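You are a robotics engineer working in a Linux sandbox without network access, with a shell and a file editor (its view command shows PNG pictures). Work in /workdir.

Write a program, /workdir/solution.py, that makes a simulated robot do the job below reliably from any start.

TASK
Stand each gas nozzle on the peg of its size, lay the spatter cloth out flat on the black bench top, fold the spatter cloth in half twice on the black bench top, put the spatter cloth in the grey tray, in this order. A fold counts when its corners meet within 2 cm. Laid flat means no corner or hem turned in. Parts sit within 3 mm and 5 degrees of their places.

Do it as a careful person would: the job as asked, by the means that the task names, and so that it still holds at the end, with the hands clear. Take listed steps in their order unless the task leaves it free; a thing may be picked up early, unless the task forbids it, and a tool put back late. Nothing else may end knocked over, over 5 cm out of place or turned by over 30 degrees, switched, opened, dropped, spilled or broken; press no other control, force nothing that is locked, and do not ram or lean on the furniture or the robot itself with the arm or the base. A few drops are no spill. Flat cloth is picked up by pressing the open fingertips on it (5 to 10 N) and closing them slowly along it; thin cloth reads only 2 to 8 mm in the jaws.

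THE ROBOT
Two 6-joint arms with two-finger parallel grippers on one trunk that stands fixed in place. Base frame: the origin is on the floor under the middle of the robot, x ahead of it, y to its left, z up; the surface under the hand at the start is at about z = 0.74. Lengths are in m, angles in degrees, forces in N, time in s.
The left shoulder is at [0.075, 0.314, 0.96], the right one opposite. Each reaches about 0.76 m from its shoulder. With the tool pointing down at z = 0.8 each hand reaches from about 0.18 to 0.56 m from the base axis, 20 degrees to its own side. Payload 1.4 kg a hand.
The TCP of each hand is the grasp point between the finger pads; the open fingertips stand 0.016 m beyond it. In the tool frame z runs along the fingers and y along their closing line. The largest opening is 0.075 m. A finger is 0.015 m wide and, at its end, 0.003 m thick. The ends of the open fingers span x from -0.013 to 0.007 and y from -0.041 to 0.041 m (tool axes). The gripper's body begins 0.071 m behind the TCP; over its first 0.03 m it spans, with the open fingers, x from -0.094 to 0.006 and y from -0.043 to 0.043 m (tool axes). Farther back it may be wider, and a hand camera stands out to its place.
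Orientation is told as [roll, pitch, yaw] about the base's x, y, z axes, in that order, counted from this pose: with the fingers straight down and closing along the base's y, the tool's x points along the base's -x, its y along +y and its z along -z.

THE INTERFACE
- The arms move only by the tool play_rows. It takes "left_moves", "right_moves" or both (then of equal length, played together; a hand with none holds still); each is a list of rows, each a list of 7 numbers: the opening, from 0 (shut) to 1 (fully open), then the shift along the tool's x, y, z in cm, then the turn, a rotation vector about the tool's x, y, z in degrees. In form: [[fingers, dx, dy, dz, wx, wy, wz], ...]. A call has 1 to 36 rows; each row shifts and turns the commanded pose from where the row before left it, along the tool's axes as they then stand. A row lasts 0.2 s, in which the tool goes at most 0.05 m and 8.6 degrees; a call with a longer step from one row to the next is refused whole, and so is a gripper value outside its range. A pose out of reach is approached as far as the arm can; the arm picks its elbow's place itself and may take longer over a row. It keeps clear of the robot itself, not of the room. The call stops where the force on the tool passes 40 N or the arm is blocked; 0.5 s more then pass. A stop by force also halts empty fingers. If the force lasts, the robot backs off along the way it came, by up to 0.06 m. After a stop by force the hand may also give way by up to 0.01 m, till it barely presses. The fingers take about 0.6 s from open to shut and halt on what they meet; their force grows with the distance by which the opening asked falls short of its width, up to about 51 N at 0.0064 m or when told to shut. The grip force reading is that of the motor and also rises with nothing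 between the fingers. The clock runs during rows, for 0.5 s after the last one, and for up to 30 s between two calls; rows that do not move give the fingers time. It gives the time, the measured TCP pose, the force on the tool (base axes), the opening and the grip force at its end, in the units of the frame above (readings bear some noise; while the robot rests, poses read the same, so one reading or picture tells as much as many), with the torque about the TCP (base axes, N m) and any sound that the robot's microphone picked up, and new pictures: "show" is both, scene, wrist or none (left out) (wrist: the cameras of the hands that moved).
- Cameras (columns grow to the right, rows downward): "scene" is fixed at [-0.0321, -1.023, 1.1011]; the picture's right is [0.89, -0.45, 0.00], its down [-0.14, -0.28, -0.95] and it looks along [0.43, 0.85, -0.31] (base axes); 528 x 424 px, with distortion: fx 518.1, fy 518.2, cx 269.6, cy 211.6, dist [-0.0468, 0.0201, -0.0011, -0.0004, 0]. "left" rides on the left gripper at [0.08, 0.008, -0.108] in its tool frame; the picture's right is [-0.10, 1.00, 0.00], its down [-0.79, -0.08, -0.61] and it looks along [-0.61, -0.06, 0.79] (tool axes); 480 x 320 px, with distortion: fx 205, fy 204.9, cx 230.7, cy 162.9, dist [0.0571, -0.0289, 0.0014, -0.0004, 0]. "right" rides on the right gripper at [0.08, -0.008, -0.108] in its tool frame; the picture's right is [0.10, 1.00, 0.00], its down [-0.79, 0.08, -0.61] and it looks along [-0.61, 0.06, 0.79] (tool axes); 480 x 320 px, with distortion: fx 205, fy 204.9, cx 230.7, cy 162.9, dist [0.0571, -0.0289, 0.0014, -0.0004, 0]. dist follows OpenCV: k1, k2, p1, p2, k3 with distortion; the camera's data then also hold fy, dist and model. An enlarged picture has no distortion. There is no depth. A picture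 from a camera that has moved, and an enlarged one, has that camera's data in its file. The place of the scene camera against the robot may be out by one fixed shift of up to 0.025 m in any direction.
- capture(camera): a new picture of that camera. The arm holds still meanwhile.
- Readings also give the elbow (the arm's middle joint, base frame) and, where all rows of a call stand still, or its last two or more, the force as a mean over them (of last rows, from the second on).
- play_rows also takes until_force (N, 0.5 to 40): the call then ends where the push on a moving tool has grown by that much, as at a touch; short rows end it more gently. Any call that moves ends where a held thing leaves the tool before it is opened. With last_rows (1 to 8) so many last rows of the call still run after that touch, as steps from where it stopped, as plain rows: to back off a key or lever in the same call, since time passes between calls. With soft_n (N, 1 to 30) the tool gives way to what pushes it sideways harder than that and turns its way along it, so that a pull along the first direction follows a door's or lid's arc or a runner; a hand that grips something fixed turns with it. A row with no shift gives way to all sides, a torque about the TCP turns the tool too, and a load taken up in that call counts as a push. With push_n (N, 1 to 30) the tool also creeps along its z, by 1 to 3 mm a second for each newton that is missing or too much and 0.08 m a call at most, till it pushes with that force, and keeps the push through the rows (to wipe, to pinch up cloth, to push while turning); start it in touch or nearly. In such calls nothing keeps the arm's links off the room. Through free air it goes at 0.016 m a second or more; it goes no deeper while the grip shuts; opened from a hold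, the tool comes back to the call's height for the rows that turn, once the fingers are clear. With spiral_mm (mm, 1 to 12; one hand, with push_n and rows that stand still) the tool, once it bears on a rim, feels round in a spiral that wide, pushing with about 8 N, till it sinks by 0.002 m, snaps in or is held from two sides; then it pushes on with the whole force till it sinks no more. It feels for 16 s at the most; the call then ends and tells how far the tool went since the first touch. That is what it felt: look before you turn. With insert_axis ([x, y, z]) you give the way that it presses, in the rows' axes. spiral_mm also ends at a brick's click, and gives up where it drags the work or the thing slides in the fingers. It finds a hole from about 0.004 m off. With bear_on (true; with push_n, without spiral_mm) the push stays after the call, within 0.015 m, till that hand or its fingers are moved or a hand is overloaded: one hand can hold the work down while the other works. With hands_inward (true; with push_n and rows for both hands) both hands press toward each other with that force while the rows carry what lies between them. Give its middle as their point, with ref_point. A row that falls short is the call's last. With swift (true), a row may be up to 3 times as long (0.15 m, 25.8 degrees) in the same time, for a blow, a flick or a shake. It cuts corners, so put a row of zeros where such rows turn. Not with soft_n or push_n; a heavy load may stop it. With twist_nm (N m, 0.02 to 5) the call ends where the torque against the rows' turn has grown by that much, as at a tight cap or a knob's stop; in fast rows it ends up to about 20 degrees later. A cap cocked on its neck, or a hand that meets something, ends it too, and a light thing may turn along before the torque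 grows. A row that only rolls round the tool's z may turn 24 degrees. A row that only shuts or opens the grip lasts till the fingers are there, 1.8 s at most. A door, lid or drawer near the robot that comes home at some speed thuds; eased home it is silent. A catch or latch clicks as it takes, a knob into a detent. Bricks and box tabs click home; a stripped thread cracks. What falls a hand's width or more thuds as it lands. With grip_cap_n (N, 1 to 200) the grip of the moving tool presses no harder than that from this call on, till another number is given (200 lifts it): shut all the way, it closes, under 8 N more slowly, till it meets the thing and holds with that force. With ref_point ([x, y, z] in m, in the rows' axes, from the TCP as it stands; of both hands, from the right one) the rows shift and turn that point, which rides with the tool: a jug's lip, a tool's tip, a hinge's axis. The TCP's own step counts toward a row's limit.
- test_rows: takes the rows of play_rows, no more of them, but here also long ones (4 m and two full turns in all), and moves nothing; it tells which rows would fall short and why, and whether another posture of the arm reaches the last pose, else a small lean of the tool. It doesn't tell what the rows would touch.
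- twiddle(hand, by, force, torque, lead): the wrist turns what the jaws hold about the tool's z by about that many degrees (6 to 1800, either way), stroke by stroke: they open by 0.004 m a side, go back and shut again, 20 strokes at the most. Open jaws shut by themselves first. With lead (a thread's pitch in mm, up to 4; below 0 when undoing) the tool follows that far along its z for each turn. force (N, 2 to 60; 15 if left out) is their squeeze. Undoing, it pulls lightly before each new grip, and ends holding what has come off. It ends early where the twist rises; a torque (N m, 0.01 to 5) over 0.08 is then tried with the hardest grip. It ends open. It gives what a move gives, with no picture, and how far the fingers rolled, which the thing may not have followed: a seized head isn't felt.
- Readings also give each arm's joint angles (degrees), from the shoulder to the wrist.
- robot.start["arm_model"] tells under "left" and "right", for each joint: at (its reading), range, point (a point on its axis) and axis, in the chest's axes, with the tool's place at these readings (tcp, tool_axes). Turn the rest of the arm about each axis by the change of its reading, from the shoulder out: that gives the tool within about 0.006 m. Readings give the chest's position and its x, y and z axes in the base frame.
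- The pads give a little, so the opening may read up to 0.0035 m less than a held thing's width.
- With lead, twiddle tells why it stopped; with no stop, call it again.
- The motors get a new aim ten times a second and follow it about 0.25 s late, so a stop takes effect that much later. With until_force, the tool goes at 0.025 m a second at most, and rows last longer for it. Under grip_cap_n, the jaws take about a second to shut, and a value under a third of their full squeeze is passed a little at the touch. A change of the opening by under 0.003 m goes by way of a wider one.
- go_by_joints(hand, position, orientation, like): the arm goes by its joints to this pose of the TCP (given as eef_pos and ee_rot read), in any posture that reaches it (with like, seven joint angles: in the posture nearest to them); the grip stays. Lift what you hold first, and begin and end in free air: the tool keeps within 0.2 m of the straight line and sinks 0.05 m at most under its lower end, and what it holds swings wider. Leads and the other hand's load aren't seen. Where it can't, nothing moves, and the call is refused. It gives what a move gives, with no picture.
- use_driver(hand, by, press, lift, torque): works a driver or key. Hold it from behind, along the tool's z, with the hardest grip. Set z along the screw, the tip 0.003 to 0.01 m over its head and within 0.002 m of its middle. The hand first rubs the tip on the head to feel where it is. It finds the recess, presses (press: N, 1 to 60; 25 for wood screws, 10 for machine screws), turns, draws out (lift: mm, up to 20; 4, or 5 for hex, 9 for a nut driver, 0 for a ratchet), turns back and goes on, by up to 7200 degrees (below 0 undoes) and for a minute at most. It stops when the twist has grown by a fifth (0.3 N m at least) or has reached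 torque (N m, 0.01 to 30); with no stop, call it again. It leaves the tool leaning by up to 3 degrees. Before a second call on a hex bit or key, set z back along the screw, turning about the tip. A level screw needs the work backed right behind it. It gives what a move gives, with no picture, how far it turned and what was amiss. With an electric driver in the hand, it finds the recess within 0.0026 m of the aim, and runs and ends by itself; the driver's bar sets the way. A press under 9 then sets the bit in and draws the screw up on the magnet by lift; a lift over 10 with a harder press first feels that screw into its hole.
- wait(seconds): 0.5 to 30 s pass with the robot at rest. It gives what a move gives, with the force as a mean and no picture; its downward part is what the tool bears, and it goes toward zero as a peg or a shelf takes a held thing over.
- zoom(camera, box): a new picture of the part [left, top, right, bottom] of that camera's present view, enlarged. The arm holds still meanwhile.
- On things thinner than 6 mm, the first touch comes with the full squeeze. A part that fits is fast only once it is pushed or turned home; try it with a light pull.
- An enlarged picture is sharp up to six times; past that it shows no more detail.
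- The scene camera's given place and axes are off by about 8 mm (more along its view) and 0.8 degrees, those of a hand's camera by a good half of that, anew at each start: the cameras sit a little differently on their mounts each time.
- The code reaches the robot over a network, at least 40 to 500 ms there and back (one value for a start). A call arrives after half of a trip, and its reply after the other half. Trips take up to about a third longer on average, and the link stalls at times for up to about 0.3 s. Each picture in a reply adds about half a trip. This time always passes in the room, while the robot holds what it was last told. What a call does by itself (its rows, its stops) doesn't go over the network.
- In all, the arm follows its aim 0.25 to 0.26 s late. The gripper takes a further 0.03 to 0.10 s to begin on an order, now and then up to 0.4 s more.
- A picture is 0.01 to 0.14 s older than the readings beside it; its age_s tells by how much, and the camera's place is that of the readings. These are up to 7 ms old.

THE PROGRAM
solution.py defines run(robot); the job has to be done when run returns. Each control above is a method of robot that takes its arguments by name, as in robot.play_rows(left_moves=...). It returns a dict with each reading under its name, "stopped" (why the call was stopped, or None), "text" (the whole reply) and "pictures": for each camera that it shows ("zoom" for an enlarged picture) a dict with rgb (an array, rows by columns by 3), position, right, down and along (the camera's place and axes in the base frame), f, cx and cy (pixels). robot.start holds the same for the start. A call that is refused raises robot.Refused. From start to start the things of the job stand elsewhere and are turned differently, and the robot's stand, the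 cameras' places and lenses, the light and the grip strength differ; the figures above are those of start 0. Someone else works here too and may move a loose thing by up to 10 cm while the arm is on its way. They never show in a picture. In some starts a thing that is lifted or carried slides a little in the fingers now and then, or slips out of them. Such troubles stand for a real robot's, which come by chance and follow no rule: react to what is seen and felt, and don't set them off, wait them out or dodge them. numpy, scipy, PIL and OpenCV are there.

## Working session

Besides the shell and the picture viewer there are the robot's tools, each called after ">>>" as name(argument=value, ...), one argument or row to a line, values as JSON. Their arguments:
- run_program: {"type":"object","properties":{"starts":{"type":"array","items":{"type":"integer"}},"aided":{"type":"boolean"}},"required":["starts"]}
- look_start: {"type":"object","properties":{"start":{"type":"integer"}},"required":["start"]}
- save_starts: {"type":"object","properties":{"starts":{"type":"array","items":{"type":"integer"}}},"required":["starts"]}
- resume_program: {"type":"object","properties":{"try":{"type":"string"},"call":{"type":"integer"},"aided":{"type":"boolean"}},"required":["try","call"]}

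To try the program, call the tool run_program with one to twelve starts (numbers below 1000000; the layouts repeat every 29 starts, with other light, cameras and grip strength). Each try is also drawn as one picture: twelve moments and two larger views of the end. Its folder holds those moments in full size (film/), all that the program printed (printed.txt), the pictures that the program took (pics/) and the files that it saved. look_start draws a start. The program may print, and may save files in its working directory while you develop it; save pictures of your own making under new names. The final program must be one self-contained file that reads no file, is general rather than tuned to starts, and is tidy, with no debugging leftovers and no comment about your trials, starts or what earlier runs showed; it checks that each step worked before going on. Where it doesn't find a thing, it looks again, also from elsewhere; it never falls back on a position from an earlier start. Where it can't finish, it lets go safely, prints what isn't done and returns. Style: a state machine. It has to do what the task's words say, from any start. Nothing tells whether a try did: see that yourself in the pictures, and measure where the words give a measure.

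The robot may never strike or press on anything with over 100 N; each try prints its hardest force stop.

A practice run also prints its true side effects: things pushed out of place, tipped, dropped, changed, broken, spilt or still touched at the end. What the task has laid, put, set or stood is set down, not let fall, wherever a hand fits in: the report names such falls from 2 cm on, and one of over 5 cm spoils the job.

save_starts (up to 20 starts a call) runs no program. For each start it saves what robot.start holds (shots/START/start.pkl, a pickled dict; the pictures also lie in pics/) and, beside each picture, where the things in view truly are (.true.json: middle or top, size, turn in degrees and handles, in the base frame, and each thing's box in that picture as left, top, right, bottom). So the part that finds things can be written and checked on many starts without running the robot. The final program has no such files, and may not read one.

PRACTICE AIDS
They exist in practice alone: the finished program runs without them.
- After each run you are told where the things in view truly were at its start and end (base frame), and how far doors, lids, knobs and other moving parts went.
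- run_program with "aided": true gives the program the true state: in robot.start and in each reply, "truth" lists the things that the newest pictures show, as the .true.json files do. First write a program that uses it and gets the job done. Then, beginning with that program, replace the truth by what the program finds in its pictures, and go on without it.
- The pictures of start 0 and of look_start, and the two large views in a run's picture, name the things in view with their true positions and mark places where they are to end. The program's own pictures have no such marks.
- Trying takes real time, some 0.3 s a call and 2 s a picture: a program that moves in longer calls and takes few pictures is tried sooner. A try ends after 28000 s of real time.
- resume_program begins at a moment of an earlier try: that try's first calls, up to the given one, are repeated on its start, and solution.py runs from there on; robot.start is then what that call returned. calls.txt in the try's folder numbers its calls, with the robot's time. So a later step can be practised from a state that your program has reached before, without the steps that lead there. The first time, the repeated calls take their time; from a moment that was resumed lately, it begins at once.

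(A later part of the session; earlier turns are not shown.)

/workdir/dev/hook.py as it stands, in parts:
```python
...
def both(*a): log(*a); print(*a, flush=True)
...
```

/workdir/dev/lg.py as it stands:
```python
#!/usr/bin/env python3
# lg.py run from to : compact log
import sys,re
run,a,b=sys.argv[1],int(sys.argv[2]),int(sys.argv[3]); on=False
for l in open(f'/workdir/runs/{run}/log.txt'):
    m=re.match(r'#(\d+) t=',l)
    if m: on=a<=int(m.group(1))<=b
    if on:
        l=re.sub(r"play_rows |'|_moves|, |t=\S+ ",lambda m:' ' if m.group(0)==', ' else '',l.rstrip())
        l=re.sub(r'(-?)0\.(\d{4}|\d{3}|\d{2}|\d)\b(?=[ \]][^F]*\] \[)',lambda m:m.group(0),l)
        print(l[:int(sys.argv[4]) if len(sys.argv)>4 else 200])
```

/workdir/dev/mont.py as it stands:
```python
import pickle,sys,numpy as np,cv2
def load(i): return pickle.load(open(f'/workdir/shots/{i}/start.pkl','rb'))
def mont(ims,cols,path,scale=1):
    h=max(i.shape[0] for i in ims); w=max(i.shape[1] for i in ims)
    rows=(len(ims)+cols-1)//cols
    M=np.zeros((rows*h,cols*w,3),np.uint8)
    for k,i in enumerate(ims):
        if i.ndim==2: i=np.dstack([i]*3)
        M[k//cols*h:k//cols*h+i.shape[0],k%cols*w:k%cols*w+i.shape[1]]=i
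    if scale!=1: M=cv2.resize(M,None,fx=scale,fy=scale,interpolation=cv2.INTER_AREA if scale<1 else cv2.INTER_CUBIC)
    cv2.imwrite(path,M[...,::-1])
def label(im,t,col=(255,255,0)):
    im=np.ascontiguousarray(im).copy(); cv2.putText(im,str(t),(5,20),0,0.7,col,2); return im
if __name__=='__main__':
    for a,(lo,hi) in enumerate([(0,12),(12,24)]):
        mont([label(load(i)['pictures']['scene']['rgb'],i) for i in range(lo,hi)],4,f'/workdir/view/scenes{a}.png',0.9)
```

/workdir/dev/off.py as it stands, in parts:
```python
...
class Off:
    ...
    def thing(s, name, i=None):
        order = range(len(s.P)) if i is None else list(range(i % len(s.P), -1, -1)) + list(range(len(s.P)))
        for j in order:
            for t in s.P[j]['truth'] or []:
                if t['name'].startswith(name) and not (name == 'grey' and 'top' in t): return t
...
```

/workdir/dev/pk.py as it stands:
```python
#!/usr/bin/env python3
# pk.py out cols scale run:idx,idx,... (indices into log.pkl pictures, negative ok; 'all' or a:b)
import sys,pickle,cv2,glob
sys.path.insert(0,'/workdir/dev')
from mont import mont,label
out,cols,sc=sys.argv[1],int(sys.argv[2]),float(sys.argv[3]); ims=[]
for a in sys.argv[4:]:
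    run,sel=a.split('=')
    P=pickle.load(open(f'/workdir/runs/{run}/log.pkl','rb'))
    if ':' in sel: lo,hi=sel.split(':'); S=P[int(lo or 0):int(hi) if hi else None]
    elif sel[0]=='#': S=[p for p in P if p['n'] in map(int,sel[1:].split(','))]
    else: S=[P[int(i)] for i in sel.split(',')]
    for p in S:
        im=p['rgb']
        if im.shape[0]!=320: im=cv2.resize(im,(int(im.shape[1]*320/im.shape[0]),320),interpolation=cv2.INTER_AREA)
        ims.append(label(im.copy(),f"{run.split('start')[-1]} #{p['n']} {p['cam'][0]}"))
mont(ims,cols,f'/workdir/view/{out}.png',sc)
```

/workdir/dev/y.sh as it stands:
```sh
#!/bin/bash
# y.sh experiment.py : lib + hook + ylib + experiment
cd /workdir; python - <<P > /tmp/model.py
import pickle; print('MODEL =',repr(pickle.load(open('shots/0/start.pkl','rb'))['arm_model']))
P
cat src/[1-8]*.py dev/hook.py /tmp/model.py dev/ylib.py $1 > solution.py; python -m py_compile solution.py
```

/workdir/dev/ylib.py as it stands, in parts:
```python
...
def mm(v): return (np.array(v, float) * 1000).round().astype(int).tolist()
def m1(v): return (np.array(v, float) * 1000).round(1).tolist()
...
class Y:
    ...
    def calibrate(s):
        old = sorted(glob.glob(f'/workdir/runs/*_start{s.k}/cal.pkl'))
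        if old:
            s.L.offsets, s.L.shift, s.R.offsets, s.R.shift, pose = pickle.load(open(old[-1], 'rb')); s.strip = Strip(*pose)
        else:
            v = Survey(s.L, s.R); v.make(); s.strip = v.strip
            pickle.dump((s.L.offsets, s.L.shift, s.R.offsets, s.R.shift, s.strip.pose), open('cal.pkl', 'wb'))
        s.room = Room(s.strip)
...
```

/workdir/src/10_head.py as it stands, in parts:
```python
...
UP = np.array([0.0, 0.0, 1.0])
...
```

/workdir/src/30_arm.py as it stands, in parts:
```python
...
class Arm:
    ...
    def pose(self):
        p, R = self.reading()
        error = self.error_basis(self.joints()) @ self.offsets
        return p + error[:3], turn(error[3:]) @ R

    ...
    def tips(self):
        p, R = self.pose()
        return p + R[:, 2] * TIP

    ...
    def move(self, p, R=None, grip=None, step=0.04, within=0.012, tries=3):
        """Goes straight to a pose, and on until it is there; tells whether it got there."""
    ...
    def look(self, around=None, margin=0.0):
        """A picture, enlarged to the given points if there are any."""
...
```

>>> run_program(
  starts=[1,2,3,5,6,14,20,24,26],
  aided=true,
)

```text
start 1: the program ran to its end; ended at 425 s after 201 calls; force stops 0; side effects: none; picture: runs/037_start1/film.png
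truly, at the start (base frame, m): ten millimetre gas nozzle middle [0.388, 0.447, 0.756], turned -37.0 degrees; thirteen millimetre gas nozzle middle [0.467, 0.362, 0.758], turned -84.0 degrees; sixteen millimetre gas nozzle middle [0.412, 0.398, 0.759], turned -49.0 degrees; nineteen millimetre gas nozzle middle [0.491, 0.42, 0.761], turned -2.0 degrees; twenty-two millimetre gas nozzle middle [0.573, 0.395, 0.762], turned 152.0 degrees; twenty-five millimetre gas nozzle middle [0.499, 0.472, 0.763], turned 113.0 degrees; spatter cloth middle [0.43, 0.041, 0.745], its own corners [[0.397, 0.009, 0.744], [0.306, -0.185, 0.741], [0.324, -0.053, 0.742], [0.591, 0.266, 0.765]], 51% lying open; black bench top top [0.55, 0.02, 0.74], turned -90.0 degrees; grey tray top [0.436, -0.385, 0.744], turned -109.0 degrees
truly, at the end (base frame, m): ten millimetre gas nozzle middle [0.388, 0.447, 0.756], turned -37.0 degrees; thirteen millimetre gas nozzle middle [0.467, 0.362, 0.758], turned -84.0 degrees; sixteen millimetre gas nozzle middle [0.412, 0.398, 0.759], turned -49.0 degrees; nineteen millimetre gas nozzle middle [0.491, 0.42, 0.761], turned -2.0 degrees; twenty-two millimetre gas nozzle middle [0.573, 0.395, 0.762], turned 152.0 degrees; twenty-five millimetre gas nozzle middle [0.499, 0.472, 0.763], turned 113.0 degrees; spatter cloth middle [0.46, -0.078, 0.742], its own corners [[0.262, 0.042, 0.747], [0.671, 0.007, 0.741], [0.679, -0.021, 0.741], [0.241, -0.023, 0.741]], 54% lying open; black bench top top [0.55, 0.02, 0.74], turned -90.0 degrees; grey tray top [0.436, -0.385, 0.744], turned -109.0 degrees; grey tray middle [0.436, -0.385, 0.757], turned -109.0 degrees
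#19 pinch [('l', 1.8)]
#29 pinch [('r', 2.9)]
#35 laid sides [430, 350, 438, 353] c0 [227, 227, 1] 0.99 9
  seen [430, 369, 452, 357] [7, 5, 13, 3] False
#55 pinch [('l', 2.2), ('r', 2.2)]
#60 laid sides [440, 354, 437, 353] c0 [242, 244, 1] 1.0 5
  seen [436, 371, 451, 350] [9, 4, 11, 1] False
#76 pinch [('l', 2.2), ('r', 0.4)]
#93 pinch [('r', 2.5)]
#98 laid sides [438, 347, 433, 353] c0 [246, 258, 1] 1.0 10
  seen [438, 358, 448, 355] [9, 11, 11, 1] False
#116 pinch [('l', 2.5), ('r', 1.4)]
#127 f1 gaps [45, -1] [22, 6] 0.54 18
  used [9, 23] moved [[0, 0], [-1, 3]]
  seen [444, 202, 461, 197]
#146 f1 turned gaps [11, 50] [-3, 22] 0.55 18
  seen [200, 460, 215, 461] [275, 39] [736, 21]
#171 pinch [('l', 1.8), ('r', 2.5)]
#183 pinch [('l', 1.8), ('r', 1.8)]
#199 pinch [('l', 2.2), ('r', 1.8)]
#201 TROUBLE the fingers get no hold on the cloth
real 1140

start 2: the program ran to its end; ended at 541 s after 395 calls; force stops 1, the hardest at 40 N; side effects: none; picture: runs/037_start2/film.png
truly, at the start (base frame, m): ten millimetre gas nozzle middle [0.421, 0.461, 0.756], turned -51.0 degrees; thirteen millimetre gas nozzle middle [0.381, 0.414, 0.758], turned 133.0 degrees; sixteen millimetre gas nozzle middle [0.37, 0.327, 0.759], turned -24.0 degrees; nineteen millimetre gas nozzle middle [0.494, 0.387, 0.761], turned 112.0 degrees; twenty-two millimetre gas nozzle middle [0.334, 0.464, 0.762], turned -111.0 degrees; twenty-five millimetre gas nozzle middle [0.301, 0.36, 0.763], turned 32.0 degrees; spatter cloth middle [0.414, -0.014, 0.745], its own corners [[0.381, -0.046, 0.744], [0.294, -0.241, 0.741], [0.309, -0.109, 0.742], [0.571, 0.214, 0.765]], 52% lying open; black bench top top [0.55, -0.03, 0.74], turned -90.0 degrees; grey tray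 top [0.408, -0.443, 0.744], turned -104.0 degrees; wide bush middle [0.395, 0.79, 0.757], turned -90.0 degrees; corner boss middle [0.45, 0.79, 0.757], turned -90.0 degrees; wide bush middle [0.395, 0.84, 0.757], turned -90.0 degrees; slotted top plate middle [0.32, 0.885, 0.766], turned -90.0 degrees; corner boss middle [0.5, 0.79, 0.757], turned -90.0 degrees
truly, at the end (base frame, m): ten millimetre gas nozzle middle [0.285, 0.26, 0.77], turned -62.0 degrees; thirteen millimetre gas nozzle middle [0.376, 0.41, 0.75], turned -179.0 degrees; sixteen millimetre gas nozzle middle [0.266, 0.4, 0.751], turned -141.0 degrees; nineteen millimetre gas nozzle middle [0.444, 0.26, 0.775], turned 110.0 degrees; twenty-two millimetre gas nozzle middle [0.497, 0.26, 0.776], turned -106.0 degrees; twenty-five millimetre gas nozzle middle [0.542, 0.262, 0.785], turned 64.0 degrees; spatter cloth middle [0.414, -0.014, 0.745], its own corners [[0.381, -0.046, 0.744], [0.294, -0.241, 0.741], [0.309, -0.109, 0.742], [0.571, 0.214, 0.765]], 52% lying open; grey tray top [0.408, -0.443, 0.744], turned -104.0 degrees; grey tray middle [0.408, -0.443, 0.757], turned -104.0 degrees; wide bush middle [0.395, 0.79, 0.757], turned -90.0 degrees
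25 t0 A0.9/5 z10,4 B3.4 z9,7 C3.2s0 z14,14 A1.6/5 17
#67 TROUBLE the 25 mm nozzle is not seen on its peg
22 t1 A0.5/5 z14,14 B3.7 z11,8 C2.3in z9,1
19 t10 A0.1/3 z8,1 B3.7in z12,0 C1.1s0 z13,12 A0.6/5 15
16 t0 A1.8/5 z7,4 B2.5 z6,4 C3.7s0 z17,17 A0.5/4 19
#238 TROUBLE the 16 mm nozzle is not seen on its peg
#274 TROUBLE the 16 mm nozzle has slipped out
#310 TROUBLE the 13 mm nozzle has slipped out
#364 TROUBLE the 10 mm nozzle has slipped out
real 838

start 3: the program ran to its end; ended at 386 s after 223 calls; force stops 0; side effects: spatter cloth is still touched; picture: runs/037_start3/film.png
truly, at the start (base frame, m): ten millimetre gas nozzle middle [0.576, 0.411, 0.756], turned 22.0 degrees; thirteen millimetre gas nozzle middle [0.347, 0.555, 0.758], turned 43.0 degrees; sixteen millimetre gas nozzle middle [0.516, 0.437, 0.759], turned 3.0 degrees; nineteen millimetre gas nozzle middle [0.486, 0.507, 0.761], turned 97.0 degrees; twenty-two millimetre gas nozzle middle [0.401, 0.509, 0.762], turned -118.0 degrees; twenty-five millimetre gas nozzle middle [0.506, 0.582, 0.763], turned 49.0 degrees; spatter cloth middle [0.509, 0.082, 0.745], its own corners [[0.477, 0.049, 0.744], [0.394, -0.148, 0.741], [0.406, -0.016, 0.742], [0.662, 0.312, 0.765]], 51% lying open; black bench top top [0.6, 0.07, 0.74], turned -90.0 degrees; grey tray top [0.519, -0.32, 0.744], turned -85.0 degrees
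truly, at the end (base frame, m): ten millimetre gas nozzle middle [0.576, 0.411, 0.756], turned 22.0 degrees; thirteen millimetre gas nozzle middle [0.347, 0.555, 0.758], turned 43.0 degrees; sixteen millimetre gas nozzle middle [0.516, 0.437, 0.759], turned 3.0 degrees; nineteen millimetre gas nozzle middle [0.486, 0.507, 0.761], turned 97.0 degrees; twenty-two millimetre gas nozzle middle [0.401, 0.509, 0.762], turned -118.0 degrees; twenty-five millimetre gas nozzle middle [0.506, 0.582, 0.763], turned 49.0 degrees; spatter cloth middle [0.489, 0.004, 0.744], its own corners [[0.277, 0.011, 0.749], [0.698, 0.021, 0.75], [0.703, 0.074, 0.741], [0.267, 0.081, 0.741]], 45% lying open; black bench top top [0.6, 0.07, 0.74], turned -90.0 degrees; grey tray top [0.519, -0.322, 0.744], turned -85.0 degrees; grey tray middle [0.519, -0.322, 0.757], turned -85.0 degrees
#17 pinch [('l', 2.1)]
#29 pinch [('r', 2.4)]
#35 laid sides [417, 336, 429, 324] c0 [278, 272, 1] 1.0 17
  seen [417, 365, 446, 350] [5, 24, 11, 3] False
#49 pinch [('l', 2.2), ('r', 2.2)]
#54 laid sides [426, 338, 437, 351] c0 [290, 286, 1] 1.0 7
  seen [426, 360, 448, 356] [6, 22, 12, 2] False
#69 pinch [('l', 2.5), ('r', 0.0)]
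#79 pinch [('r', 2.5)]
#84 laid sides [421, 337, 437, 347] c0 [296, 282, 1] 1.0 8
  seen [419, 362, 449, 347] [11, 22, 11, 3] False
#104 pinch [('l', 1.9), ('r', 0.0)]
#115 pinch [('r', 0.0)]
#125 pinch [('r', 2.2)]
#136 f1 gaps [-41, -5] [-52, 2] 0.48 20
  used [21, 30] moved [[-2, 0], [2, 11]]
  seen [446, 163, 458, 156]
#155 f1 turned gaps [4, -44] [-7, -51] 0.48 20
  seen [160, 447, 192, 464] [296, 74] [760, 66]
#185 pinch [('l', 1.6), ('r', 2.5)]
#203 pinch [('l', 2.5), ('r', 1.8)]
#221 pinch [('l', 0.0), ('r', 12.2)]
#223 TROUBLE the fingers get no hold on the cloth
real 1162

start 5: the program ran to its end; ended at 181 s after 115 calls; force stops 0; side effects: none; picture: runs/037_start5/film.png
truly, at the start (base frame, m): ten millimetre gas nozzle middle [0.416, 0.41, 0.756], turned 133.0 degrees; thirteen millimetre gas nozzle middle [0.365, 0.492, 0.758], turned -154.0 degrees; sixteen millimetre gas nozzle middle [0.306, 0.417, 0.759], turned -116.0 degrees; nineteen millimetre gas nozzle middle [0.567, 0.499, 0.761], turned -131.0 degrees; twenty-two millimetre gas nozzle middle [0.473, 0.343, 0.762], turned -62.0 degrees; twenty-five millimetre gas nozzle middle [0.604, 0.345, 0.763], turned -87.0 degrees; spatter cloth middle [0.462, -0.047, 0.745], its own corners [[0.424, -0.073, 0.744], [0.306, -0.252, 0.741], [0.343, -0.124, 0.742], [0.654, 0.153, 0.765]], 52% lying open; black bench top top [0.6, -0.03, 0.74], turned -90.0 degrees; grey tray top [0.469, -0.455, 0.744], turned -95.0 degrees; wide bush middle [0.445, 0.79, 0.757], turned -90.0 degrees; corner boss middle [0.5, 0.79, 0.757], turned -90.0 degrees
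truly, at the end (base frame, m): ten millimetre gas nozzle middle [0.416, 0.41, 0.756], turned 133.0 degrees; thirteen millimetre gas nozzle middle [0.365, 0.492, 0.758], turned -154.0 degrees; sixteen millimetre gas nozzle middle [0.306, 0.417, 0.759], turned -116.0 degrees; nineteen millimetre gas nozzle middle [0.567, 0.499, 0.761], turned -131.0 degrees; twenty-two millimetre gas nozzle middle [0.473, 0.343, 0.762], turned -62.0 degrees; twenty-five millimetre gas nozzle middle [0.604, 0.345, 0.763], turned -87.0 degrees; spatter cloth middle [0.479, -0.039, 0.741], its own corners [[0.295, 0.187, 0.741], [0.336, -0.225, 0.741], [0.654, -0.257, 0.741], [0.648, 0.176, 0.741]], 100% lying open; black bench top top [0.6, -0.03, 0.74], turned -90.0 degrees; grey tray top [0.469, -0.455, 0.744], turned -95.0 degrees; grey tray middle [0.469, -0.455, 0.757], turned -95.0 degrees
#20 pinch [('l', 1.9)]
#31 pinch [('r', 2.7)]
#37 laid sides [410, 333, 409, 348] c0 [255, 171, 1] 0.95 23
  seen [415, 349, 422, 356] [10, 21, 7, 5] False
#63 pinch [('l', 3.0), ('r', 3.0)]
#68 laid sides [425, 331, 428, 352] c0 [296, 171, 1] 0.95 19
  seen [422, 341, 429, 356] [7, 21, 1, 8] False
#88 pinch [('l', 2.7), ('r', 1.5)]
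#93 laid sides [414, 320, 433, 353] c0 [295, 187, 1] 1.0 14
  seen [413, 358, 445, 356] [2, 31, 3, 3] False
#115 TROUBLE a corner of the cloth is not where it was
real 477

start 6: the program ran to its end; ended at 461 s after 391 calls; force stops 0; side effects: none; picture: runs/037_start6/film.png
truly, at the start (base frame, m): ten millimetre gas nozzle middle [0.524, 0.439, 0.756], turned 126.0 degrees; thirteen millimetre gas nozzle middle [0.65, 0.454, 0.758], turned 172.0 degrees; sixteen millimetre gas nozzle middle [0.439, 0.428, 0.759], turned -138.0 degrees; nineteen millimetre gas nozzle middle [0.31, 0.47, 0.761], turned 123.0 degrees; twenty-two millimetre gas nozzle middle [0.426, 0.492, 0.762], turned -53.0 degrees; twenty-five millimetre gas nozzle middle [0.329, 0.597, 0.763], turned 134.0 degrees; spatter cloth middle [0.445, 0.08, 0.745], its own corners [[0.406, 0.056, 0.744], [0.279, -0.116, 0.741], [0.322, 0.01, 0.742], [0.648, 0.268, 0.765]], 51% lying open; black bench top top [0.6, 0.07, 0.74], turned -90.0 degrees; grey tray top [0.451, -0.37, 0.744], turned -90.0 degrees; grey tray middle [0.451, -0.37, 0.757], turned -90.0 degrees
truly, at the end (base frame, m): ten millimetre gas nozzle middle [0.335, 0.359, 0.77], turned 168.0 degrees; thirteen millimetre gas nozzle middle [0.409, 0.363, 0.772], turned 179.0 degrees; sixteen millimetre gas nozzle middle [0.441, 0.36, 0.773], turned -138.0 degrees; nineteen millimetre gas nozzle middle [0.494, 0.36, 0.775], turned 127.0 degrees; twenty-two millimetre gas nozzle middle [0.539, 0.359, 0.784], turned -58.0 degrees; twenty-five millimetre gas nozzle middle [0.57, 0.385, 0.767], turned 49.0 degrees; spatter cloth middle [0.445, 0.08, 0.745], its own corners [[0.406, 0.056, 0.744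], [0.279, -0.116, 0.741], [0.322, 0.01, 0.742], [0.648, 0.268, 0.765]], 51% lying open; black bench top top [0.6, 0.07, 0.74], turned -90.0 degrees; grey tray top [0.451, -0.37, 0.744], turned -90.0 degrees; grey tray middle [0.451, -0.37, 0.757], turned -90.0 degrees
#34 TROUBLE the 25 mm nozzle has slipped out
22 t2 A0.1/3 z9,3 B4.5 z15,15 C6.0s0 z14,14 A4.2/5 18
#116 TROUBLE the 22 mm nozzle is not seen on its peg
19 t3 A3.4/5 z16,16 B2.5 z15,15 C0.4in z9,2
16 t1 A0.4/5 z18,18 B2.5 z17,17 C6.3s0 z17,17 A0.3/4 3
13 t35 A0.3/4 z13,13 B2.2in z13,0 C6.8s0 z-1,-1
#279 TROUBLE the 13 mm nozzle is not seen on its peg
10 t4 A0.2/5 z17,17 B2.8in z11,3 C2.9in z10,3
#367 TROUBLE no nozzle can be taken
real 751

start 14: the program ran to its end; ended at 459 s after 226 calls; force stops 0; side effects: none; picture: runs/037_start14/film.png
truly, at the start (base frame, m): ten millimetre gas nozzle middle [0.405, 0.496, 0.756], turned 58.0 degrees; thirteen millimetre gas nozzle middle [0.295, 0.395, 0.758], turned -3.0 degrees; sixteen millimetre gas nozzle middle [0.34, 0.44, 0.759], turned -85.0 degrees; nineteen millimetre gas nozzle middle [0.488, 0.425, 0.761], turned 105.0 degrees; twenty-two millimetre gas nozzle middle [0.538, 0.446, 0.762], turned 90.0 degrees; twenty-five millimetre gas nozzle middle [0.411, 0.404, 0.763], turned 34.0 degrees; spatter cloth middle [0.346, 0.026, 0.745], its own corners [[0.308, 0.0, 0.744], [0.187, -0.177, 0.741], [0.226, -0.05, 0.742], [0.541, 0.222, 0.765]], 52% lying open; black bench top top [0.5, 0.02, 0.74], turned -90.0 degrees; grey tray top [0.422, -0.388, 0.744], turned -93.0 degrees; wide bush middle [0.345, 0.84, 0.757], turned -90.0 degrees; corner boss middle [0.4, 0.84, 0.757], turned -90.0 degrees; wide bush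 middle [0.345, 0.89, 0.757], turned -90.0 degrees
truly, at the end (base frame, m): ten millimetre gas nozzle middle [0.405, 0.496, 0.756], turned 58.0 degrees; thirteen millimetre gas nozzle middle [0.295, 0.395, 0.758], turned -3.0 degrees; sixteen millimetre gas nozzle middle [0.34, 0.44, 0.759], turned -85.0 degrees; nineteen millimetre gas nozzle middle [0.488, 0.425, 0.761], turned 105.0 degrees; twenty-two millimetre gas nozzle middle [0.538, 0.446, 0.762], turned 90.0 degrees; twenty-five millimetre gas nozzle middle [0.411, 0.404, 0.763], turned 34.0 degrees; spatter cloth middle [0.457, -0.005, 0.744], its own corners [[0.241, 0.028, 0.756], [0.667, 0.013, 0.751], [0.672, 0.073, 0.741], [0.244, 0.056, 0.741]], 47% lying open; black bench top top [0.5, 0.02, 0.74], turned -90.0 degrees; grey tray top [0.422, -0.388, 0.744], turned -93.0 degrees; grey tray middle [0.422, -0.388, 0.757], turned -93.0 degrees
#17 pinch [('l', 2.3)]
#35 pinch [('r', 2.8)]
#41 laid sides [427, 350, 437, 328] c0 [235, 229, 1] 0.96 17
  seen [424, 352, 441, 324] [14, 6, 7, 4] False
#61 pinch [('l', 2.3), ('r', 2.3)]
#66 laid sides [422, 344, 437, 349] c0 [242, 214, 1] 0.98 16
  seen [414, 354, 437, 348] [3, 5, 10, 2] False
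#86 pinch [('l', 2.3), ('r', 2.3)]
#91 laid sides [440, 352, 437, 353] c0 [239, 228, 1] 1.0 6
  seen [438, 358, 442, 351] [8, 5, 5, 2] True
#106 pinch [('l', 1.9), ('r', 0.0)]
#118 pinch [('r', 0.0)]
#128 pinch [('r', 0.7)]
#139 f1 gaps [-43, -10] [-58, 4] 0.47 30
  used [38, 19] moved [[-5, -2], [4, -1]]
  seen [454, 162, 439, 141]
#158 f1 turned gaps [8, -44] [-5, -59] 0.48 30
  seen [150, 457, 188, 431] [245, 66] [676, 75]
#188 pinch [('l', 0.0), ('r', 0.0)]
#206 pinch [('l', 0.0), ('r', 0.0)]
#224 pinch [('l', 0.0), ('r', 1.8)]
#226 TROUBLE the fingers get no hold on the cloth
real 1179

start 20: the program ran to its end; ended at 328 s after 296 calls; force stops 0; side effects: none; picture: runs/037_start20/film.png
truly, at the start (base frame, m): ten millimetre gas nozzle middle [0.322, 0.466, 0.756], turned 17.0 degrees; thirteen millimetre gas nozzle middle [0.444, 0.328, 0.758], turned 23.0 degrees; sixteen millimetre gas nozzle middle [0.313, 0.325, 0.759], turned -15.0 degrees; nineteen millimetre gas nozzle middle [0.311, 0.389, 0.761], turned -18.0 degrees; twenty-two millimetre gas nozzle middle [0.527, 0.513, 0.762], turned -100.0 degrees; twenty-five millimetre gas nozzle middle [0.459, 0.384, 0.763], turned -45.0 degrees; spatter cloth middle [0.449, -0.036, 0.745], its own corners [[0.407, -0.058, 0.744], [0.271, -0.222, 0.741], [0.322, -0.099, 0.742], [0.665, 0.135, 0.764]], 52% lying open; black bench top top [0.55, -0.03, 0.74], turned -90.0 degrees; grey tray top [0.451, -0.444, 0.744], turned -88.0 degrees; nozzle leaflet middle [0.711, 0.342, 0.873], turned -89.0 degrees
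truly, at the end (base frame, m): ten millimetre gas nozzle middle [0.322, 0.466, 0.756], turned 17.0 degrees; thirteen millimetre gas nozzle middle [0.338, 0.26, 0.772], turned 21.0 degrees; sixteen millimetre gas nozzle middle [0.391, 0.26, 0.773], turned -22.0 degrees; nineteen millimetre gas nozzle middle [0.444, 0.26, 0.775], turned -13.0 degrees; twenty-two millimetre gas nozzle middle [0.497, 0.26, 0.776], turned -103.0 degrees; twenty-five millimetre gas nozzle middle [0.576, 0.201, 0.753], turned 142.0 degrees; spatter cloth middle [0.449, -0.036, 0.745], its own corners [[0.407, -0.058, 0.744], [0.271, -0.222, 0.741], [0.322, -0.099, 0.742], [0.665, 0.134, 0.764]], 52% lying open; black bench top top [0.55, -0.03, 0.74], turned -90.0 degrees; grey tray top [0.451, -0.444, 0.744], turned -88.0 degrees; grey tray middle [0.451, -0.444, 0.757], turned -88.0 degrees
#42 TROUBLE the 25 mm nozzle has slipped out
#75 TROUBLE the 22 mm nozzle is not where it was
22 t2 A0.9/5 z12,2 B4.1 z16,16 C1.3s0 z0,0
19 t9 A0.3/2 z15,15 B2.5in z11,2 C2.2s0 z1,1
#188 TROUBLE the 16 mm nozzle is not where it was
16 t2 A0.5/4 z20,20 B2.7 z18,18 C2.3s0 z5,4
13 t1 A0.5/4 z16,16 B1.4 z18,18 C2.6in z12,4
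real 528

start 24: the program ran to its end; ended at 142 s after 77 calls; force stops 0; side effects: spatter cloth is still touched; picture: runs/037_start24/film.png
truly, at the start (base frame, m): ten millimetre gas nozzle middle [0.445, 0.476, 0.756], turned -54.0 degrees; thirteen millimetre gas nozzle middle [0.465, 0.385, 0.758], turned 42.0 degrees; sixteen millimetre gas nozzle middle [0.304, 0.328, 0.759], turned -142.0 degrees; nineteen millimetre gas nozzle middle [0.616, 0.382, 0.761], turned 107.0 degrees; twenty-two millimetre gas nozzle middle [0.546, 0.419, 0.762], turned 110.0 degrees; twenty-five millimetre gas nozzle middle [0.381, 0.366, 0.763], turned -153.0 degrees; spatter cloth middle [0.501, -0.042, 0.745], its own corners [[0.464, -0.07, 0.744], [0.352, -0.252, 0.741], [0.384, -0.123, 0.742], [0.686, 0.163, 0.765]], 52% lying open; black bench top top [0.6, -0.03, 0.74], turned -90.0 degrees; grey tray top [0.484, -0.429, 0.744], turned -70.0 degrees; grey tray middle [0.484, -0.429, 0.757], turned -70.0 degrees; wide bush middle [0.445, 0.79, 0.757], turned -90.0 degrees
truly, at the end (base frame, m): ten millimetre gas nozzle middle [0.445, 0.476, 0.756], turned -54.0 degrees; thirteen millimetre gas nozzle middle [0.465, 0.385, 0.758], turned 42.0 degrees; sixteen millimetre gas nozzle middle [0.304, 0.328, 0.759], turned -142.0 degrees; nineteen millimetre gas nozzle middle [0.616, 0.382, 0.761], turned 107.0 degrees; twenty-two millimetre gas nozzle middle [0.546, 0.419, 0.762], turned 110.0 degrees; twenty-five millimetre gas nozzle middle [0.381, 0.366, 0.763], turned -153.0 degrees; spatter cloth middle [0.541, -0.03, 0.748], its own corners [[0.551, 0.176, 0.802], [0.582, -0.245, 0.801], [0.649, -0.24, 0.741], [0.616, 0.196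, 0.741]], 53% lying open; black bench top top [0.6, -0.03, 0.74], turned -90.0 degrees; grey tray middle [0.484, -0.429, 0.757], turned -70.0 degrees; nozzle leaflet middle [0.811, 0.309, 0.873], turned -92.0 degrees
#23 pinch [('l', 2.0)]
#38 pinch [('r', 2.4)]
#44 laid sides [433, 350, 437, 351] c0 [275, 181, 1] 1.0 5
  seen [432, 352, 442, 349] [1, 1, 1, 1] True
#73 pinch [('l', 1.7), ('r', 0.9)]
#77 TROUBLE the cloth has slipped out
real 374

start 26: the program ran to its end; ended at 630 s after 421 calls; force stops 0; side effects: none; picture: runs/037_start26/film.png
truly, at the start (base frame, m): ten millimetre gas nozzle middle [0.401, 0.4, 0.756], turned -73.0 degrees; thirteen millimetre gas nozzle middle [0.32, 0.406, 0.758], turned 57.0 degrees; sixteen millimetre gas nozzle middle [0.377, 0.469, 0.759], turned 83.0 degrees; nineteen millimetre gas nozzle middle [0.273, 0.432, 0.761], turned -87.0 degrees; twenty-two millimetre gas nozzle middle [0.229, 0.371, 0.762], turned 40.0 degrees; twenty-five millimetre gas nozzle middle [0.28, 0.31, 0.763], turned -149.0 degrees; spatter cloth middle [0.391, -0.102, 0.745], its own corners [[0.352, -0.128, 0.744], [0.232, -0.305, 0.741], [0.271, -0.177, 0.742], [0.587, 0.092, 0.765]], 51% lying open; black bench top top [0.5, -0.08, 0.74], turned -90.0 degrees; grey tray top [0.376, -0.462, 0.744], turned -82.0 degrees; nozzle leaflet middle [0.695, 0.247, 0.873], turned -91.0 degrees
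truly, at the end (base frame, m): ten millimetre gas nozzle middle [0.401, 0.4, 0.756], turned -73.0 degrees; thirteen millimetre gas nozzle middle [0.289, 0.27, 0.749], turned -74.0 degrees; sixteen millimetre gas nozzle middle [0.341, 0.209, 0.773], turned 86.0 degrees; nineteen millimetre gas nozzle middle [0.395, 0.21, 0.775], turned -54.0 degrees; twenty-two millimetre gas nozzle middle [0.455, 0.208, 0.784], turned 42.0 degrees; twenty-five millimetre gas nozzle middle [0.585, 0.197, 0.753], turned -17.0 degrees; spatter cloth middle [0.391, -0.102, 0.745], its own corners [[0.352, -0.128, 0.744], [0.232, -0.305, 0.741], [0.271, -0.177, 0.742], [0.587, 0.092, 0.765]], 51% lying open; black bench top top [0.5, -0.08, 0.74], turned -90.0 degrees; grey tray top [0.376, -0.462, 0.744], turned -82.0 degrees; grey tray middle [0.376, -0.462, 0.757], turned -82.0 degrees; wide bush middle [0.345, 0.74, 0.757], turned -90.0 degrees; corner boss middle [0.4, 0.74, 0.757], turned -90.0 degrees; corner boss middle [0.45, 0.74, 0.757], turned -90.0 degrees
25 t0 A0.1/5 z13,12 B5.2 z15,15 C3.1in z12,12 A0.6/5 14
#64 TROUBLE the 25 mm nozzle is not seen on its peg
22 t3 A0.2/5 z15,15 B1.0 z4,3 C3.6s0 z14,14 A0.4/2 15
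#145 TROUBLE the 22 mm nozzle is not seen on its peg
19 t3 A0.1/5 z16,16 B2.4 z15,15 C2.3s0 z15,15 A0.1/3 2
16 t2 A0.2/2 z18,18 B4.5 z18,18 C1.5s0 z4,4
#274 TROUBLE the 13 mm nozzle has slipped out
#306 TROUBLE the 13 mm nozzle is not where it was
13 t2 A1.2/5 z7,4 B2.8 z5,4 C4.9s0 z18,18 A0.2/3 18
#388 TROUBLE the 13 mm nozzle is not seen on its peg
real 911
```

```bash
cd /workdir; python dev/lg.py 037_start6 20 34 190; echo; python dev/lg.py 037_start20 32 42 190; echo;  python dev/lg.py 037_start2 265 274 190; echo; python dev/lg.py 037_start2 302 310 190
```

```text
#20 {left: 4} | l [0.3237 0.5903 0.8269] [-1.7 -18.5 -2.2] F[-0.9 0.2 -2.2] w0.0304 49.7
#21 {left: 8} | l [0.5998 0.3607 0.8516] [0.9 -19.8 -4.6] F[0.4 0.3 -1.1] w0.0304 50.1
#22 {left: 3} | l [0.5966 0.361 0.812] [0.3 -18.9 -4.3] F[-5.7 0.0 -1.8] w0.0304 50.1
#23 capture {camera: left}
#24 zoom {camera: left box: [176 113 290 189]}
#25 {left: 2} | l [0.5929 0.3604 0.7934] [-0.4 -19.6 -3.8] F[1.9 0.7 0.0] w0.0304 49.7
#26 {left: 2} | l [0.5945 0.3616 0.796] [-1.0 -20.9 -3.6] F[5.5 1.4 -1.2] w0.0304 49.7
#27 {left: 7} | l [0.5979 0.361 0.8029] [-0.8 -21.6 -3.8] F[1.3 0.5 -0.7] w0.0304 50.3
#28 {left: 7} | l [0.5969 0.3619 0.7983] [-0.8 -21.8 -3.7] F[2.6 1.2 0.1] w0.0304 49.9
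#29 {left: 7} | l [0.5955 0.3616 0.7954] [-0.8 -21.7 -3.7] F[2.6 0.9 -0.9] w0.0304 50.2
#30 {left: 7} | l [0.5974 0.3622 0.8034] [-0.7 -22.0 -3.7] F[-1.1 -0.3 -0.2] w0.0 35.5 {stopped: stopped in row 7 (left hand): the held thing left the tool; the commanded pose is now the mea
#31 {left: 7} | l [0.5984 0.3606 0.8001] [-0.7 -22.6 -3.9] F[2.1 -0.3 1.1] w0.0 34.9
#32 {left: 10} | l [0.6023 0.3602 0.796] [-0.4 -24.4 -4.1] F[1.8 0.3 2.3] w0.0 35.3
   bounce [[-1.5 0.4] [1.9 -0.2] [0.9 0.7] [-0.5 0.4] [1.5 1.0]]
    A2.5/5 z17,17 [6.3 -1.1 17.0]
#33 {left: 3} | l [0.5875 0.36 0.8037] [-1.0 -18.8 -3.6] F[-5.2 -0.8 -0.7] w0.0 35.3
#34 {left: 2} | l [0.5925 0.3621 0.8033] [-0.6 -20.1 -3.6] F[-1.4 -0.6 -0.5] w0.0 35.4
#34 TROUBLE the 25 mm nozzle has slipped out

#32 zoom {camera: left box: [171 110 292 191]}
#33 {left: 2} | l [0.5486 0.2585 0.8017] [-1.4 -1.8 -75.0] F[-5.6 0.8 0.3] w0.0304 59.8
#34 {left: 3} | l [0.5526 0.2583 0.7978] [-0.8 -2.1 -74.9] F[-0.7 0.7 -0.1] w0.0304 60.1
#35 {left: 7} | l [0.5478 0.2601 0.795] [-1.7 -1.7 -74.8] F[3.0 -0.1 4.0] w0.0304 60.1
#36 {left: 7} | l [0.5534 0.2592 0.7946] [-0.9 -2.1 -74.8] F[-2.8 0.9 0.1] w0.0304 59.8
#37 {left: 7} | l [0.549 0.2603 0.795] [-1.8 -1.6 -74.8] F[4.0 -1.0 3.7] w0.0304 60.2
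#38 {left: 7} | l [0.5556 0.259 0.7987] [-0.5 -2.2 -74.8] F[-0.3 0.2 0.3] w0.0304 60.6
#39 {left: 7} | l [0.5497 0.2611 0.7879] [-0.9 -1.8 -74.8] F[4.2 -0.4 -1.6] w0.0304 60.4
#40 {left: 10} | l [0.5503 0.259 0.8036] [-0.8 -1.7 -74.9] F[3.3 -0.6 5.1] w0.0196 60.3
   bounce [[1.5 -1.1] [-3.3 0.7] [2.3 -0.2] [-2.1 0.9] [4.5 -0.4]]
    A2.3/5 z26,26 [-0.7 -0.4 26.1]
#41 {left: 1} | l [0.5503 0.26 0.8036] [-0.9 -1.7 -74.8] F[-1.0 -0.2 2.5] w0.0196 59.6
#42 {left: 1} | l [0.5502 0.2595 0.8037] [-1.1 -2.0 -74.7] F[-6.3 0.4 -0.1] w0.0196 59.8
#42 TROUBLE the 25 mm nozzle has slipped out

#265 zoom {camera: left box: [172 64 270 129]}
#266 {left: 4} | l [0.3588 0.3823 0.7975] [1.0 -10.6 54.8] F[0.3 -0.1 -0.5] w0.039 0.1
#267 zoom {camera: left box: [167 78 288 158]}
#268 {left: 3} | l [0.3569 0.3762 0.7673] [0.9 -10.6 54.9] F[0.7 0.3 0.9] w0.039 0.1
#269 {left: 1} | l [0.354 0.3748 0.7624] [1.7 -9.9 54.4] F[-1.6 -0.5 0.9] w0.039 0.0
#270 {left: 1} | l [0.3578 0.3774 0.7632] [1.3 -10.4 54.2] F[-0.9 -0.2 0.0] w0.039 0.0
#271 {left: 1 grip_cap_n: 200} | l [0.358 0.3777 0.7636] [1.3 -10.4 54.2] F[-0.6 -0.8 0.3] w0.0219 50.2
#272 {left: 4} | l [0.356 0.3764 0.8321] [1.8 -9.9 54.1] F[0.0 0.0 -1.5] w0.0 38.6
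#273 {left: 7} | l [0.3566 0.3761 0.8323] [1.8 -9.9 53.9] F[0.6 -0.7 0.0] w0.0 38.2 {stopped: stopped in row 1 (left hand): the held thing left the tool; the commanded pose is now the measur
#274 {left: 7} | l [0.3901 0.2591 0.8393] [0.9 -9.8 2.9] F[-2.1 0.6 0.3] w0.0 38.3
#274 TROUBLE the 16 mm nozzle has slipped out

#302 zoom {camera: left box: [177 80 273 144]}
#303 {left: 4} | l [0.3819 0.4187 0.7977] [1.3 -0.3 -0.7] F[0.2 0.7 0.4] w0.036 0.0
#304 zoom {camera: left box: [167 84 285 163]}
#305 {left: 3} | l [0.3789 0.4148 0.7668] [0.9 0.7 -0.7] F[-1.9 -0.4 0.8] w0.036 0.2
#306 {left: 1} | l [0.3799 0.415 0.7635] [1.0 0.5 -0.7] F[1.7 1.5 0.9] w0.036 0.0
#307 {left: 1 grip_cap_n: 200} | l [0.3786 0.4146 0.7623] [0.9 0.7 -0.7] F[-1.1 0.4 -0.3] w0.0184 49.7
#308 {left: 4} | l [0.3745 0.4128 0.8304] [0.7 1.5 -0.7] F[0.7 0.6 -0.9] w0.0 38.8
#309 {left: 4} | l [0.3742 0.4109 0.8319] [0.7 1.2 -0.8] F[-1.6 -0.6 -0.2] w0.0 38.2 {stopped: stopped in row 1 (left hand): the held thing left the tool; the commanded pose is now the measu
#310 {left: 4} | l [0.341 0.2604 0.8342] [0.7 1.2 0.6] F[2.6 0.0 -0.6] w0.0 39.1
#310 TROUBLE the 13 mm nozzle has slipped out
```

```bash
cd /workdir; grep -n "" runs/037_start2/calls.txt | sed -n '268,275p' | cut -c1-160; python dev/pk.py a 3 0.8 037_start2=#265,267,302,304 037_start6=#24 037_start20=#32 037_start26=#262,264,266,268,270,272; python dev/lg.py 037_start26 262 274 170
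```

```text
268:268 403.9 s play_rows
269:269 404.8 s play_rows
270:270 405.7 s play_rows
271:271 406.9 s play_rows
272:272 408.4 s play_rows
273:273 409.3 s play_rows
274:274 411.4 s play_rows
275:275 413.1 s play_rows
#262 {left: 4} | l [0.3386 0.2071 0.7755] [-0.8 -1.7 81.2] F[-0.9 -0.6 5.2] w0.0218 54.0
    C1.5s0 z4,4 [-2.1 -3.5 4.1]
16 t2 A0.2/2 z18,18 B4.5 z18,18 C1.5s0 z4,4
#263 {left: 1} | l [0.3385 0.2068 0.7759] [-0.7 -1.7 81.2] F[0.7 -0.1 -0.1] w0.0328 0.1
#264 {left: 5} | l [0.3367 0.2071 0.8299] [-0.1 -1.7 81.1] F[1.1 -0.1 -0.8] w0.0328 0.0
#265 zoom {camera: left box: [160 85 281 166]}
#266 {left: 5} | l [0.3218 0.4044 0.8412] [-0.3 -1.1 81.3] F[-0.9 -2.3 0.2] w0.0357 0.1
#267 zoom {camera: left box: [180 80 276 144]}
#268 {left: 4} | l [0.3205 0.4046 0.8006] [0.5 -0.3 80.8] F[0.0 -1.3 0.8] w0.0357 0.1
#269 zoom {camera: left box: [171 94 285 171]}
#270 {left: 3} | l [0.318 0.4053 0.767] [0.7 -0.6 80.8] F[0.1 -0.8 0.8] w0.0357 0.1
#271 {left: 1} | l [0.318 0.405 0.7633] [0.7 -0.6 80.8] F[0.1 -0.3 1.1] w0.0357 0.2
#272 {left: 1 grip_cap_n: 200} | l [0.3177 0.4052 0.7632] [0.9 -0.8 80.7] F[1.3 0.8 0.2] w0.0187 53.9
#273 {left: 4} | l [0.3124 0.4022 0.8292] [1.8 -0.1 80.7] F[0.2 -0.6 -0.8] w0.0187 54.0
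#274 {left: 5} | l [0.2919 0.2148 0.8407] [0.0 -0.8 77.6] F[0.6 0.8 -0.5] w0.0 42.1
#274 TROUBLE the 13 mm nozzle has slipped out
```

View /workdir/view/a.png

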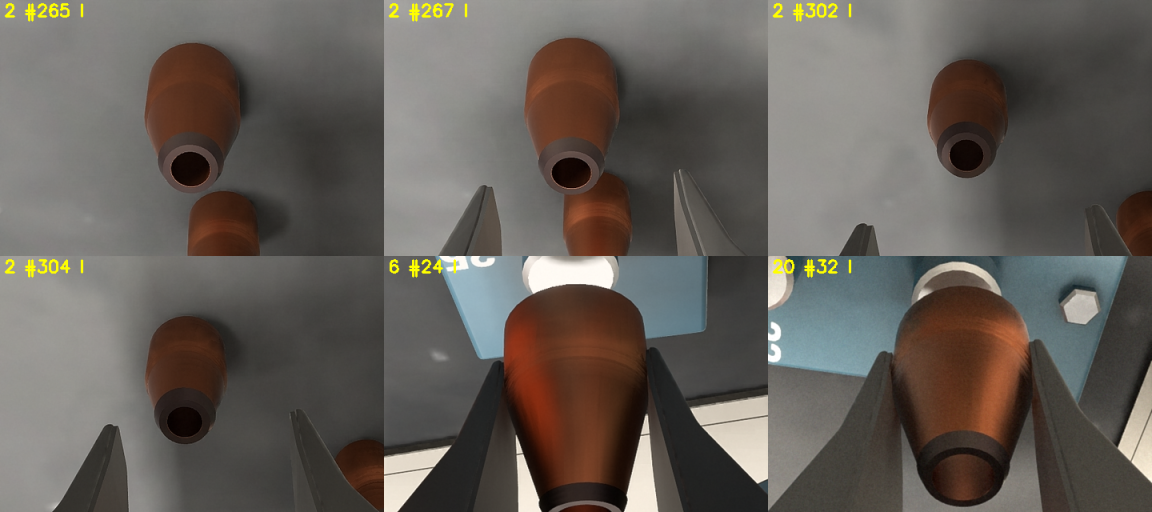

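```bash
cd /workdir; cat > dev/y3.py <<'E'
def go(y):
    y.calibrate(); L = y.L; L.grip = 0.0
    def z(tag):
        L.look([L.pose()[0]], 0.03); t = y.spy.thing('sixteen')
        p, R = L.pose(); both(tag, m1(L.width), mm(L.tips()), mm(t['middle']), m1(R.T @ (np.array(t['middle']) - p)))
    z('gripped')
    for k in range(5):
        L.move(L.pose()[0] + UP * .012, step=.006, tries=1); z('up')
E
dev/y.sh dev/y3.py
```

```text
(no output)
```

>>> resume_program(
  try="037_start2",
  call=271,
  aided=true,
)

```text
start 2: the program ran to its end; ended at 408 s after 3 calls; force stops 0; side effects: gas nozzle is still touched; picture: runs/038_start2/film.png
truly, at the start (base frame, m): ten millimetre gas nozzle middle [0.421, 0.461, 0.756], turned -51.0 degrees; thirteen millimetre gas nozzle middle [0.381, 0.414, 0.758], turned 133.0 degrees; sixteen millimetre gas nozzle middle [0.37, 0.327, 0.759], turned -24.0 degrees; nineteen millimetre gas nozzle middle [0.494, 0.387, 0.761], turned 112.0 degrees; twenty-two millimetre gas nozzle middle [0.334, 0.464, 0.762], turned -111.0 degrees; twenty-five millimetre gas nozzle middle [0.301, 0.36, 0.763], turned 32.0 degrees; spatter cloth middle [0.414, -0.014, 0.745], its own corners [[0.381, -0.046, 0.744], [0.294, -0.241, 0.741], [0.309, -0.109, 0.742], [0.571, 0.214, 0.765]], 52% lying open; black bench top top [0.55, -0.03, 0.74], turned -90.0 degrees; grey tray top [0.408, -0.443, 0.744], turned -104.0 degrees; wide bush middle [0.395, 0.79, 0.757], turned -90.0 degrees; corner boss middle [0.45, 0.79, 0.757], turned -90.0 degrees; wide bush middle [0.395, 0.84, 0.757], turned -90.0 degrees; slotted top plate middle [0.32, 0.885, 0.766], turned -90.0 degrees; corner boss middle [0.5, 0.79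, 0.757], turned -90.0 degrees
truly, at the end (base frame, m): ten millimetre gas nozzle middle [0.421, 0.461, 0.756], turned -51.0 degrees; thirteen millimetre gas nozzle middle [0.381, 0.414, 0.758], turned 133.0 degrees; sixteen millimetre gas nozzle middle [0.36, 0.378, 0.759], turned -35.0 degrees; nineteen millimetre gas nozzle middle [0.444, 0.26, 0.775], turned 110.0 degrees; twenty-two millimetre gas nozzle middle [0.497, 0.26, 0.776], turned -106.0 degrees; twenty-five millimetre gas nozzle middle [0.542, 0.262, 0.785], turned 64.0 degrees; spatter cloth middle [0.414, -0.014, 0.745], its own corners [[0.381, -0.046, 0.744], [0.294, -0.241, 0.741], [0.309, -0.109, 0.742], [0.571, 0.214, 0.765]], 52% lying open; grey tray top [0.408, -0.443, 0.744], turned -104.0 degrees; grey tray middle [0.408, -0.443, 0.757], turned -104.0 degrees; nozzle leaflet middle [0.733, 0.195, 0.873], turned -86.0 degrees; wide bush middle [0.395, 0.79, 0.757], turned -90.0 degrees
Traceback (most recent call last):
  File "solution.py", line 1886, in run
    try: go(y)
         ~~^^^
  File "solution.py", line 1934, in go
    z('gripped')
    ~^^^^^^^^^^^
  File "solution.py", line 1933, in z
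    p, R = L.pose(); both(tag, m1(L.width), mm(L.tips()), mm(t['middle']), m1(R.T @ (np.array(t['middle']) - p)))
                                                             ~^^^^^^^^^^
KeyError: 'middle'

real 607
```

```bash
cd /workdir; sed -i "s/thing('sixteen')/thing('sixteen millimetre gas')/" dev/y3.py; dev/y.sh dev/y3.py
```

```text
(no output)
```

>>> resume_program(
  try="037_start2",
  call=271,
  aided=true,
)

```text
start 2: the program ran to its end; ended at 408 s after 3 calls; force stops 0; side effects: gas nozzle is still touched; picture: runs/039_start2/film.png
truly, at the start (base frame, m): ten millimetre gas nozzle middle [0.421, 0.461, 0.756], turned -51.0 degrees; thirteen millimetre gas nozzle middle [0.381, 0.414, 0.758], turned 133.0 degrees; sixteen millimetre gas nozzle middle [0.37, 0.327, 0.759], turned -24.0 degrees; nineteen millimetre gas nozzle middle [0.494, 0.387, 0.761], turned 112.0 degrees; twenty-two millimetre gas nozzle middle [0.334, 0.464, 0.762], turned -111.0 degrees; twenty-five millimetre gas nozzle middle [0.301, 0.36, 0.763], turned 32.0 degrees; spatter cloth middle [0.414, -0.014, 0.745], its own corners [[0.381, -0.046, 0.744], [0.294, -0.241, 0.741], [0.309, -0.109, 0.742], [0.571, 0.214, 0.765]], 52% lying open; black bench top top [0.55, -0.03, 0.74], turned -90.0 degrees; grey tray top [0.408, -0.443, 0.744], turned -104.0 degrees; wide bush middle [0.395, 0.79, 0.757], turned -90.0 degrees; corner boss middle [0.45, 0.79, 0.757], turned -90.0 degrees; wide bush middle [0.395, 0.84, 0.757], turned -90.0 degrees; slotted top plate middle [0.32, 0.885, 0.766], turned -90.0 degrees; corner boss middle [0.5, 0.79, 0.757], turned -90.0 degrees
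truly, at the end (base frame, m): ten millimetre gas nozzle middle [0.421, 0.461, 0.756], turned -51.0 degrees; thirteen millimetre gas nozzle middle [0.381, 0.414, 0.758], turned 133.0 degrees; sixteen millimetre gas nozzle middle [0.36, 0.378, 0.759], turned -35.0 degrees; nineteen millimetre gas nozzle middle [0.444, 0.26, 0.775], turned 110.0 degrees; twenty-two millimetre gas nozzle middle [0.497, 0.26, 0.776], turned -106.0 degrees; twenty-five millimetre gas nozzle middle [0.542, 0.262, 0.785], turned 64.0 degrees; spatter cloth middle [0.414, -0.014, 0.745], its own corners [[0.381, -0.046, 0.744], [0.294, -0.241, 0.741], [0.309, -0.109, 0.742], [0.571, 0.214, 0.765]], 52% lying open; grey tray top [0.408, -0.443, 0.744], turned -104.0 degrees; grey tray middle [0.408, -0.443, 0.757], turned -104.0 degrees; nozzle leaflet middle [0.733, 0.195, 0.873], turned -86.0 degrees; wide bush middle [0.395, 0.79, 0.757], turned -90.0 degrees
Traceback (most recent call last):
  File "solution.py", line 1886, in run
    try: go(y)
         ~~^^^
  File "solution.py", line 1934, in go
    z('gripped')
    ~^^^^^^^^^^^
  File "solution.py", line 1933, in z
    p, R = L.pose(); both(tag, m1(L.width), mm(L.tips()), mm(t['middle']), m1(R.T @ (np.array(t['middle']) - p)))
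                                                             ~^^^^^^^^^^
KeyError: 'middle'

real 5
```

```bash
cd /workdir; cat > dev/y3.py <<'E'
def go(y):
    y.calibrate(); L = y.L; L.grip = 0.0
    def z(tag):
        L.look([L.pose()[0]], 0.03); t = [t for t in y.spy.pics[-1]['truth'] if t['name'].startswith('sixteen') and 'middle' in t]
        p, R = L.pose(); both(tag, m1(L.width), mm(L.tips()), [(mm(q['middle']), m1(R.T @ (np.array(q['middle']) - p))) for q in t])
    z('gripped'); both([(t['name'], list(t)) for t in y.spy.pics[-1]['truth'] if t['name'].startswith('sixteen')])
    for k in range(5):
        L.move(L.pose()[0] + UP * .012, step=.006, tries=1); z('up')
E
dev/y.sh dev/y3.py
```

```text
(no output)
```

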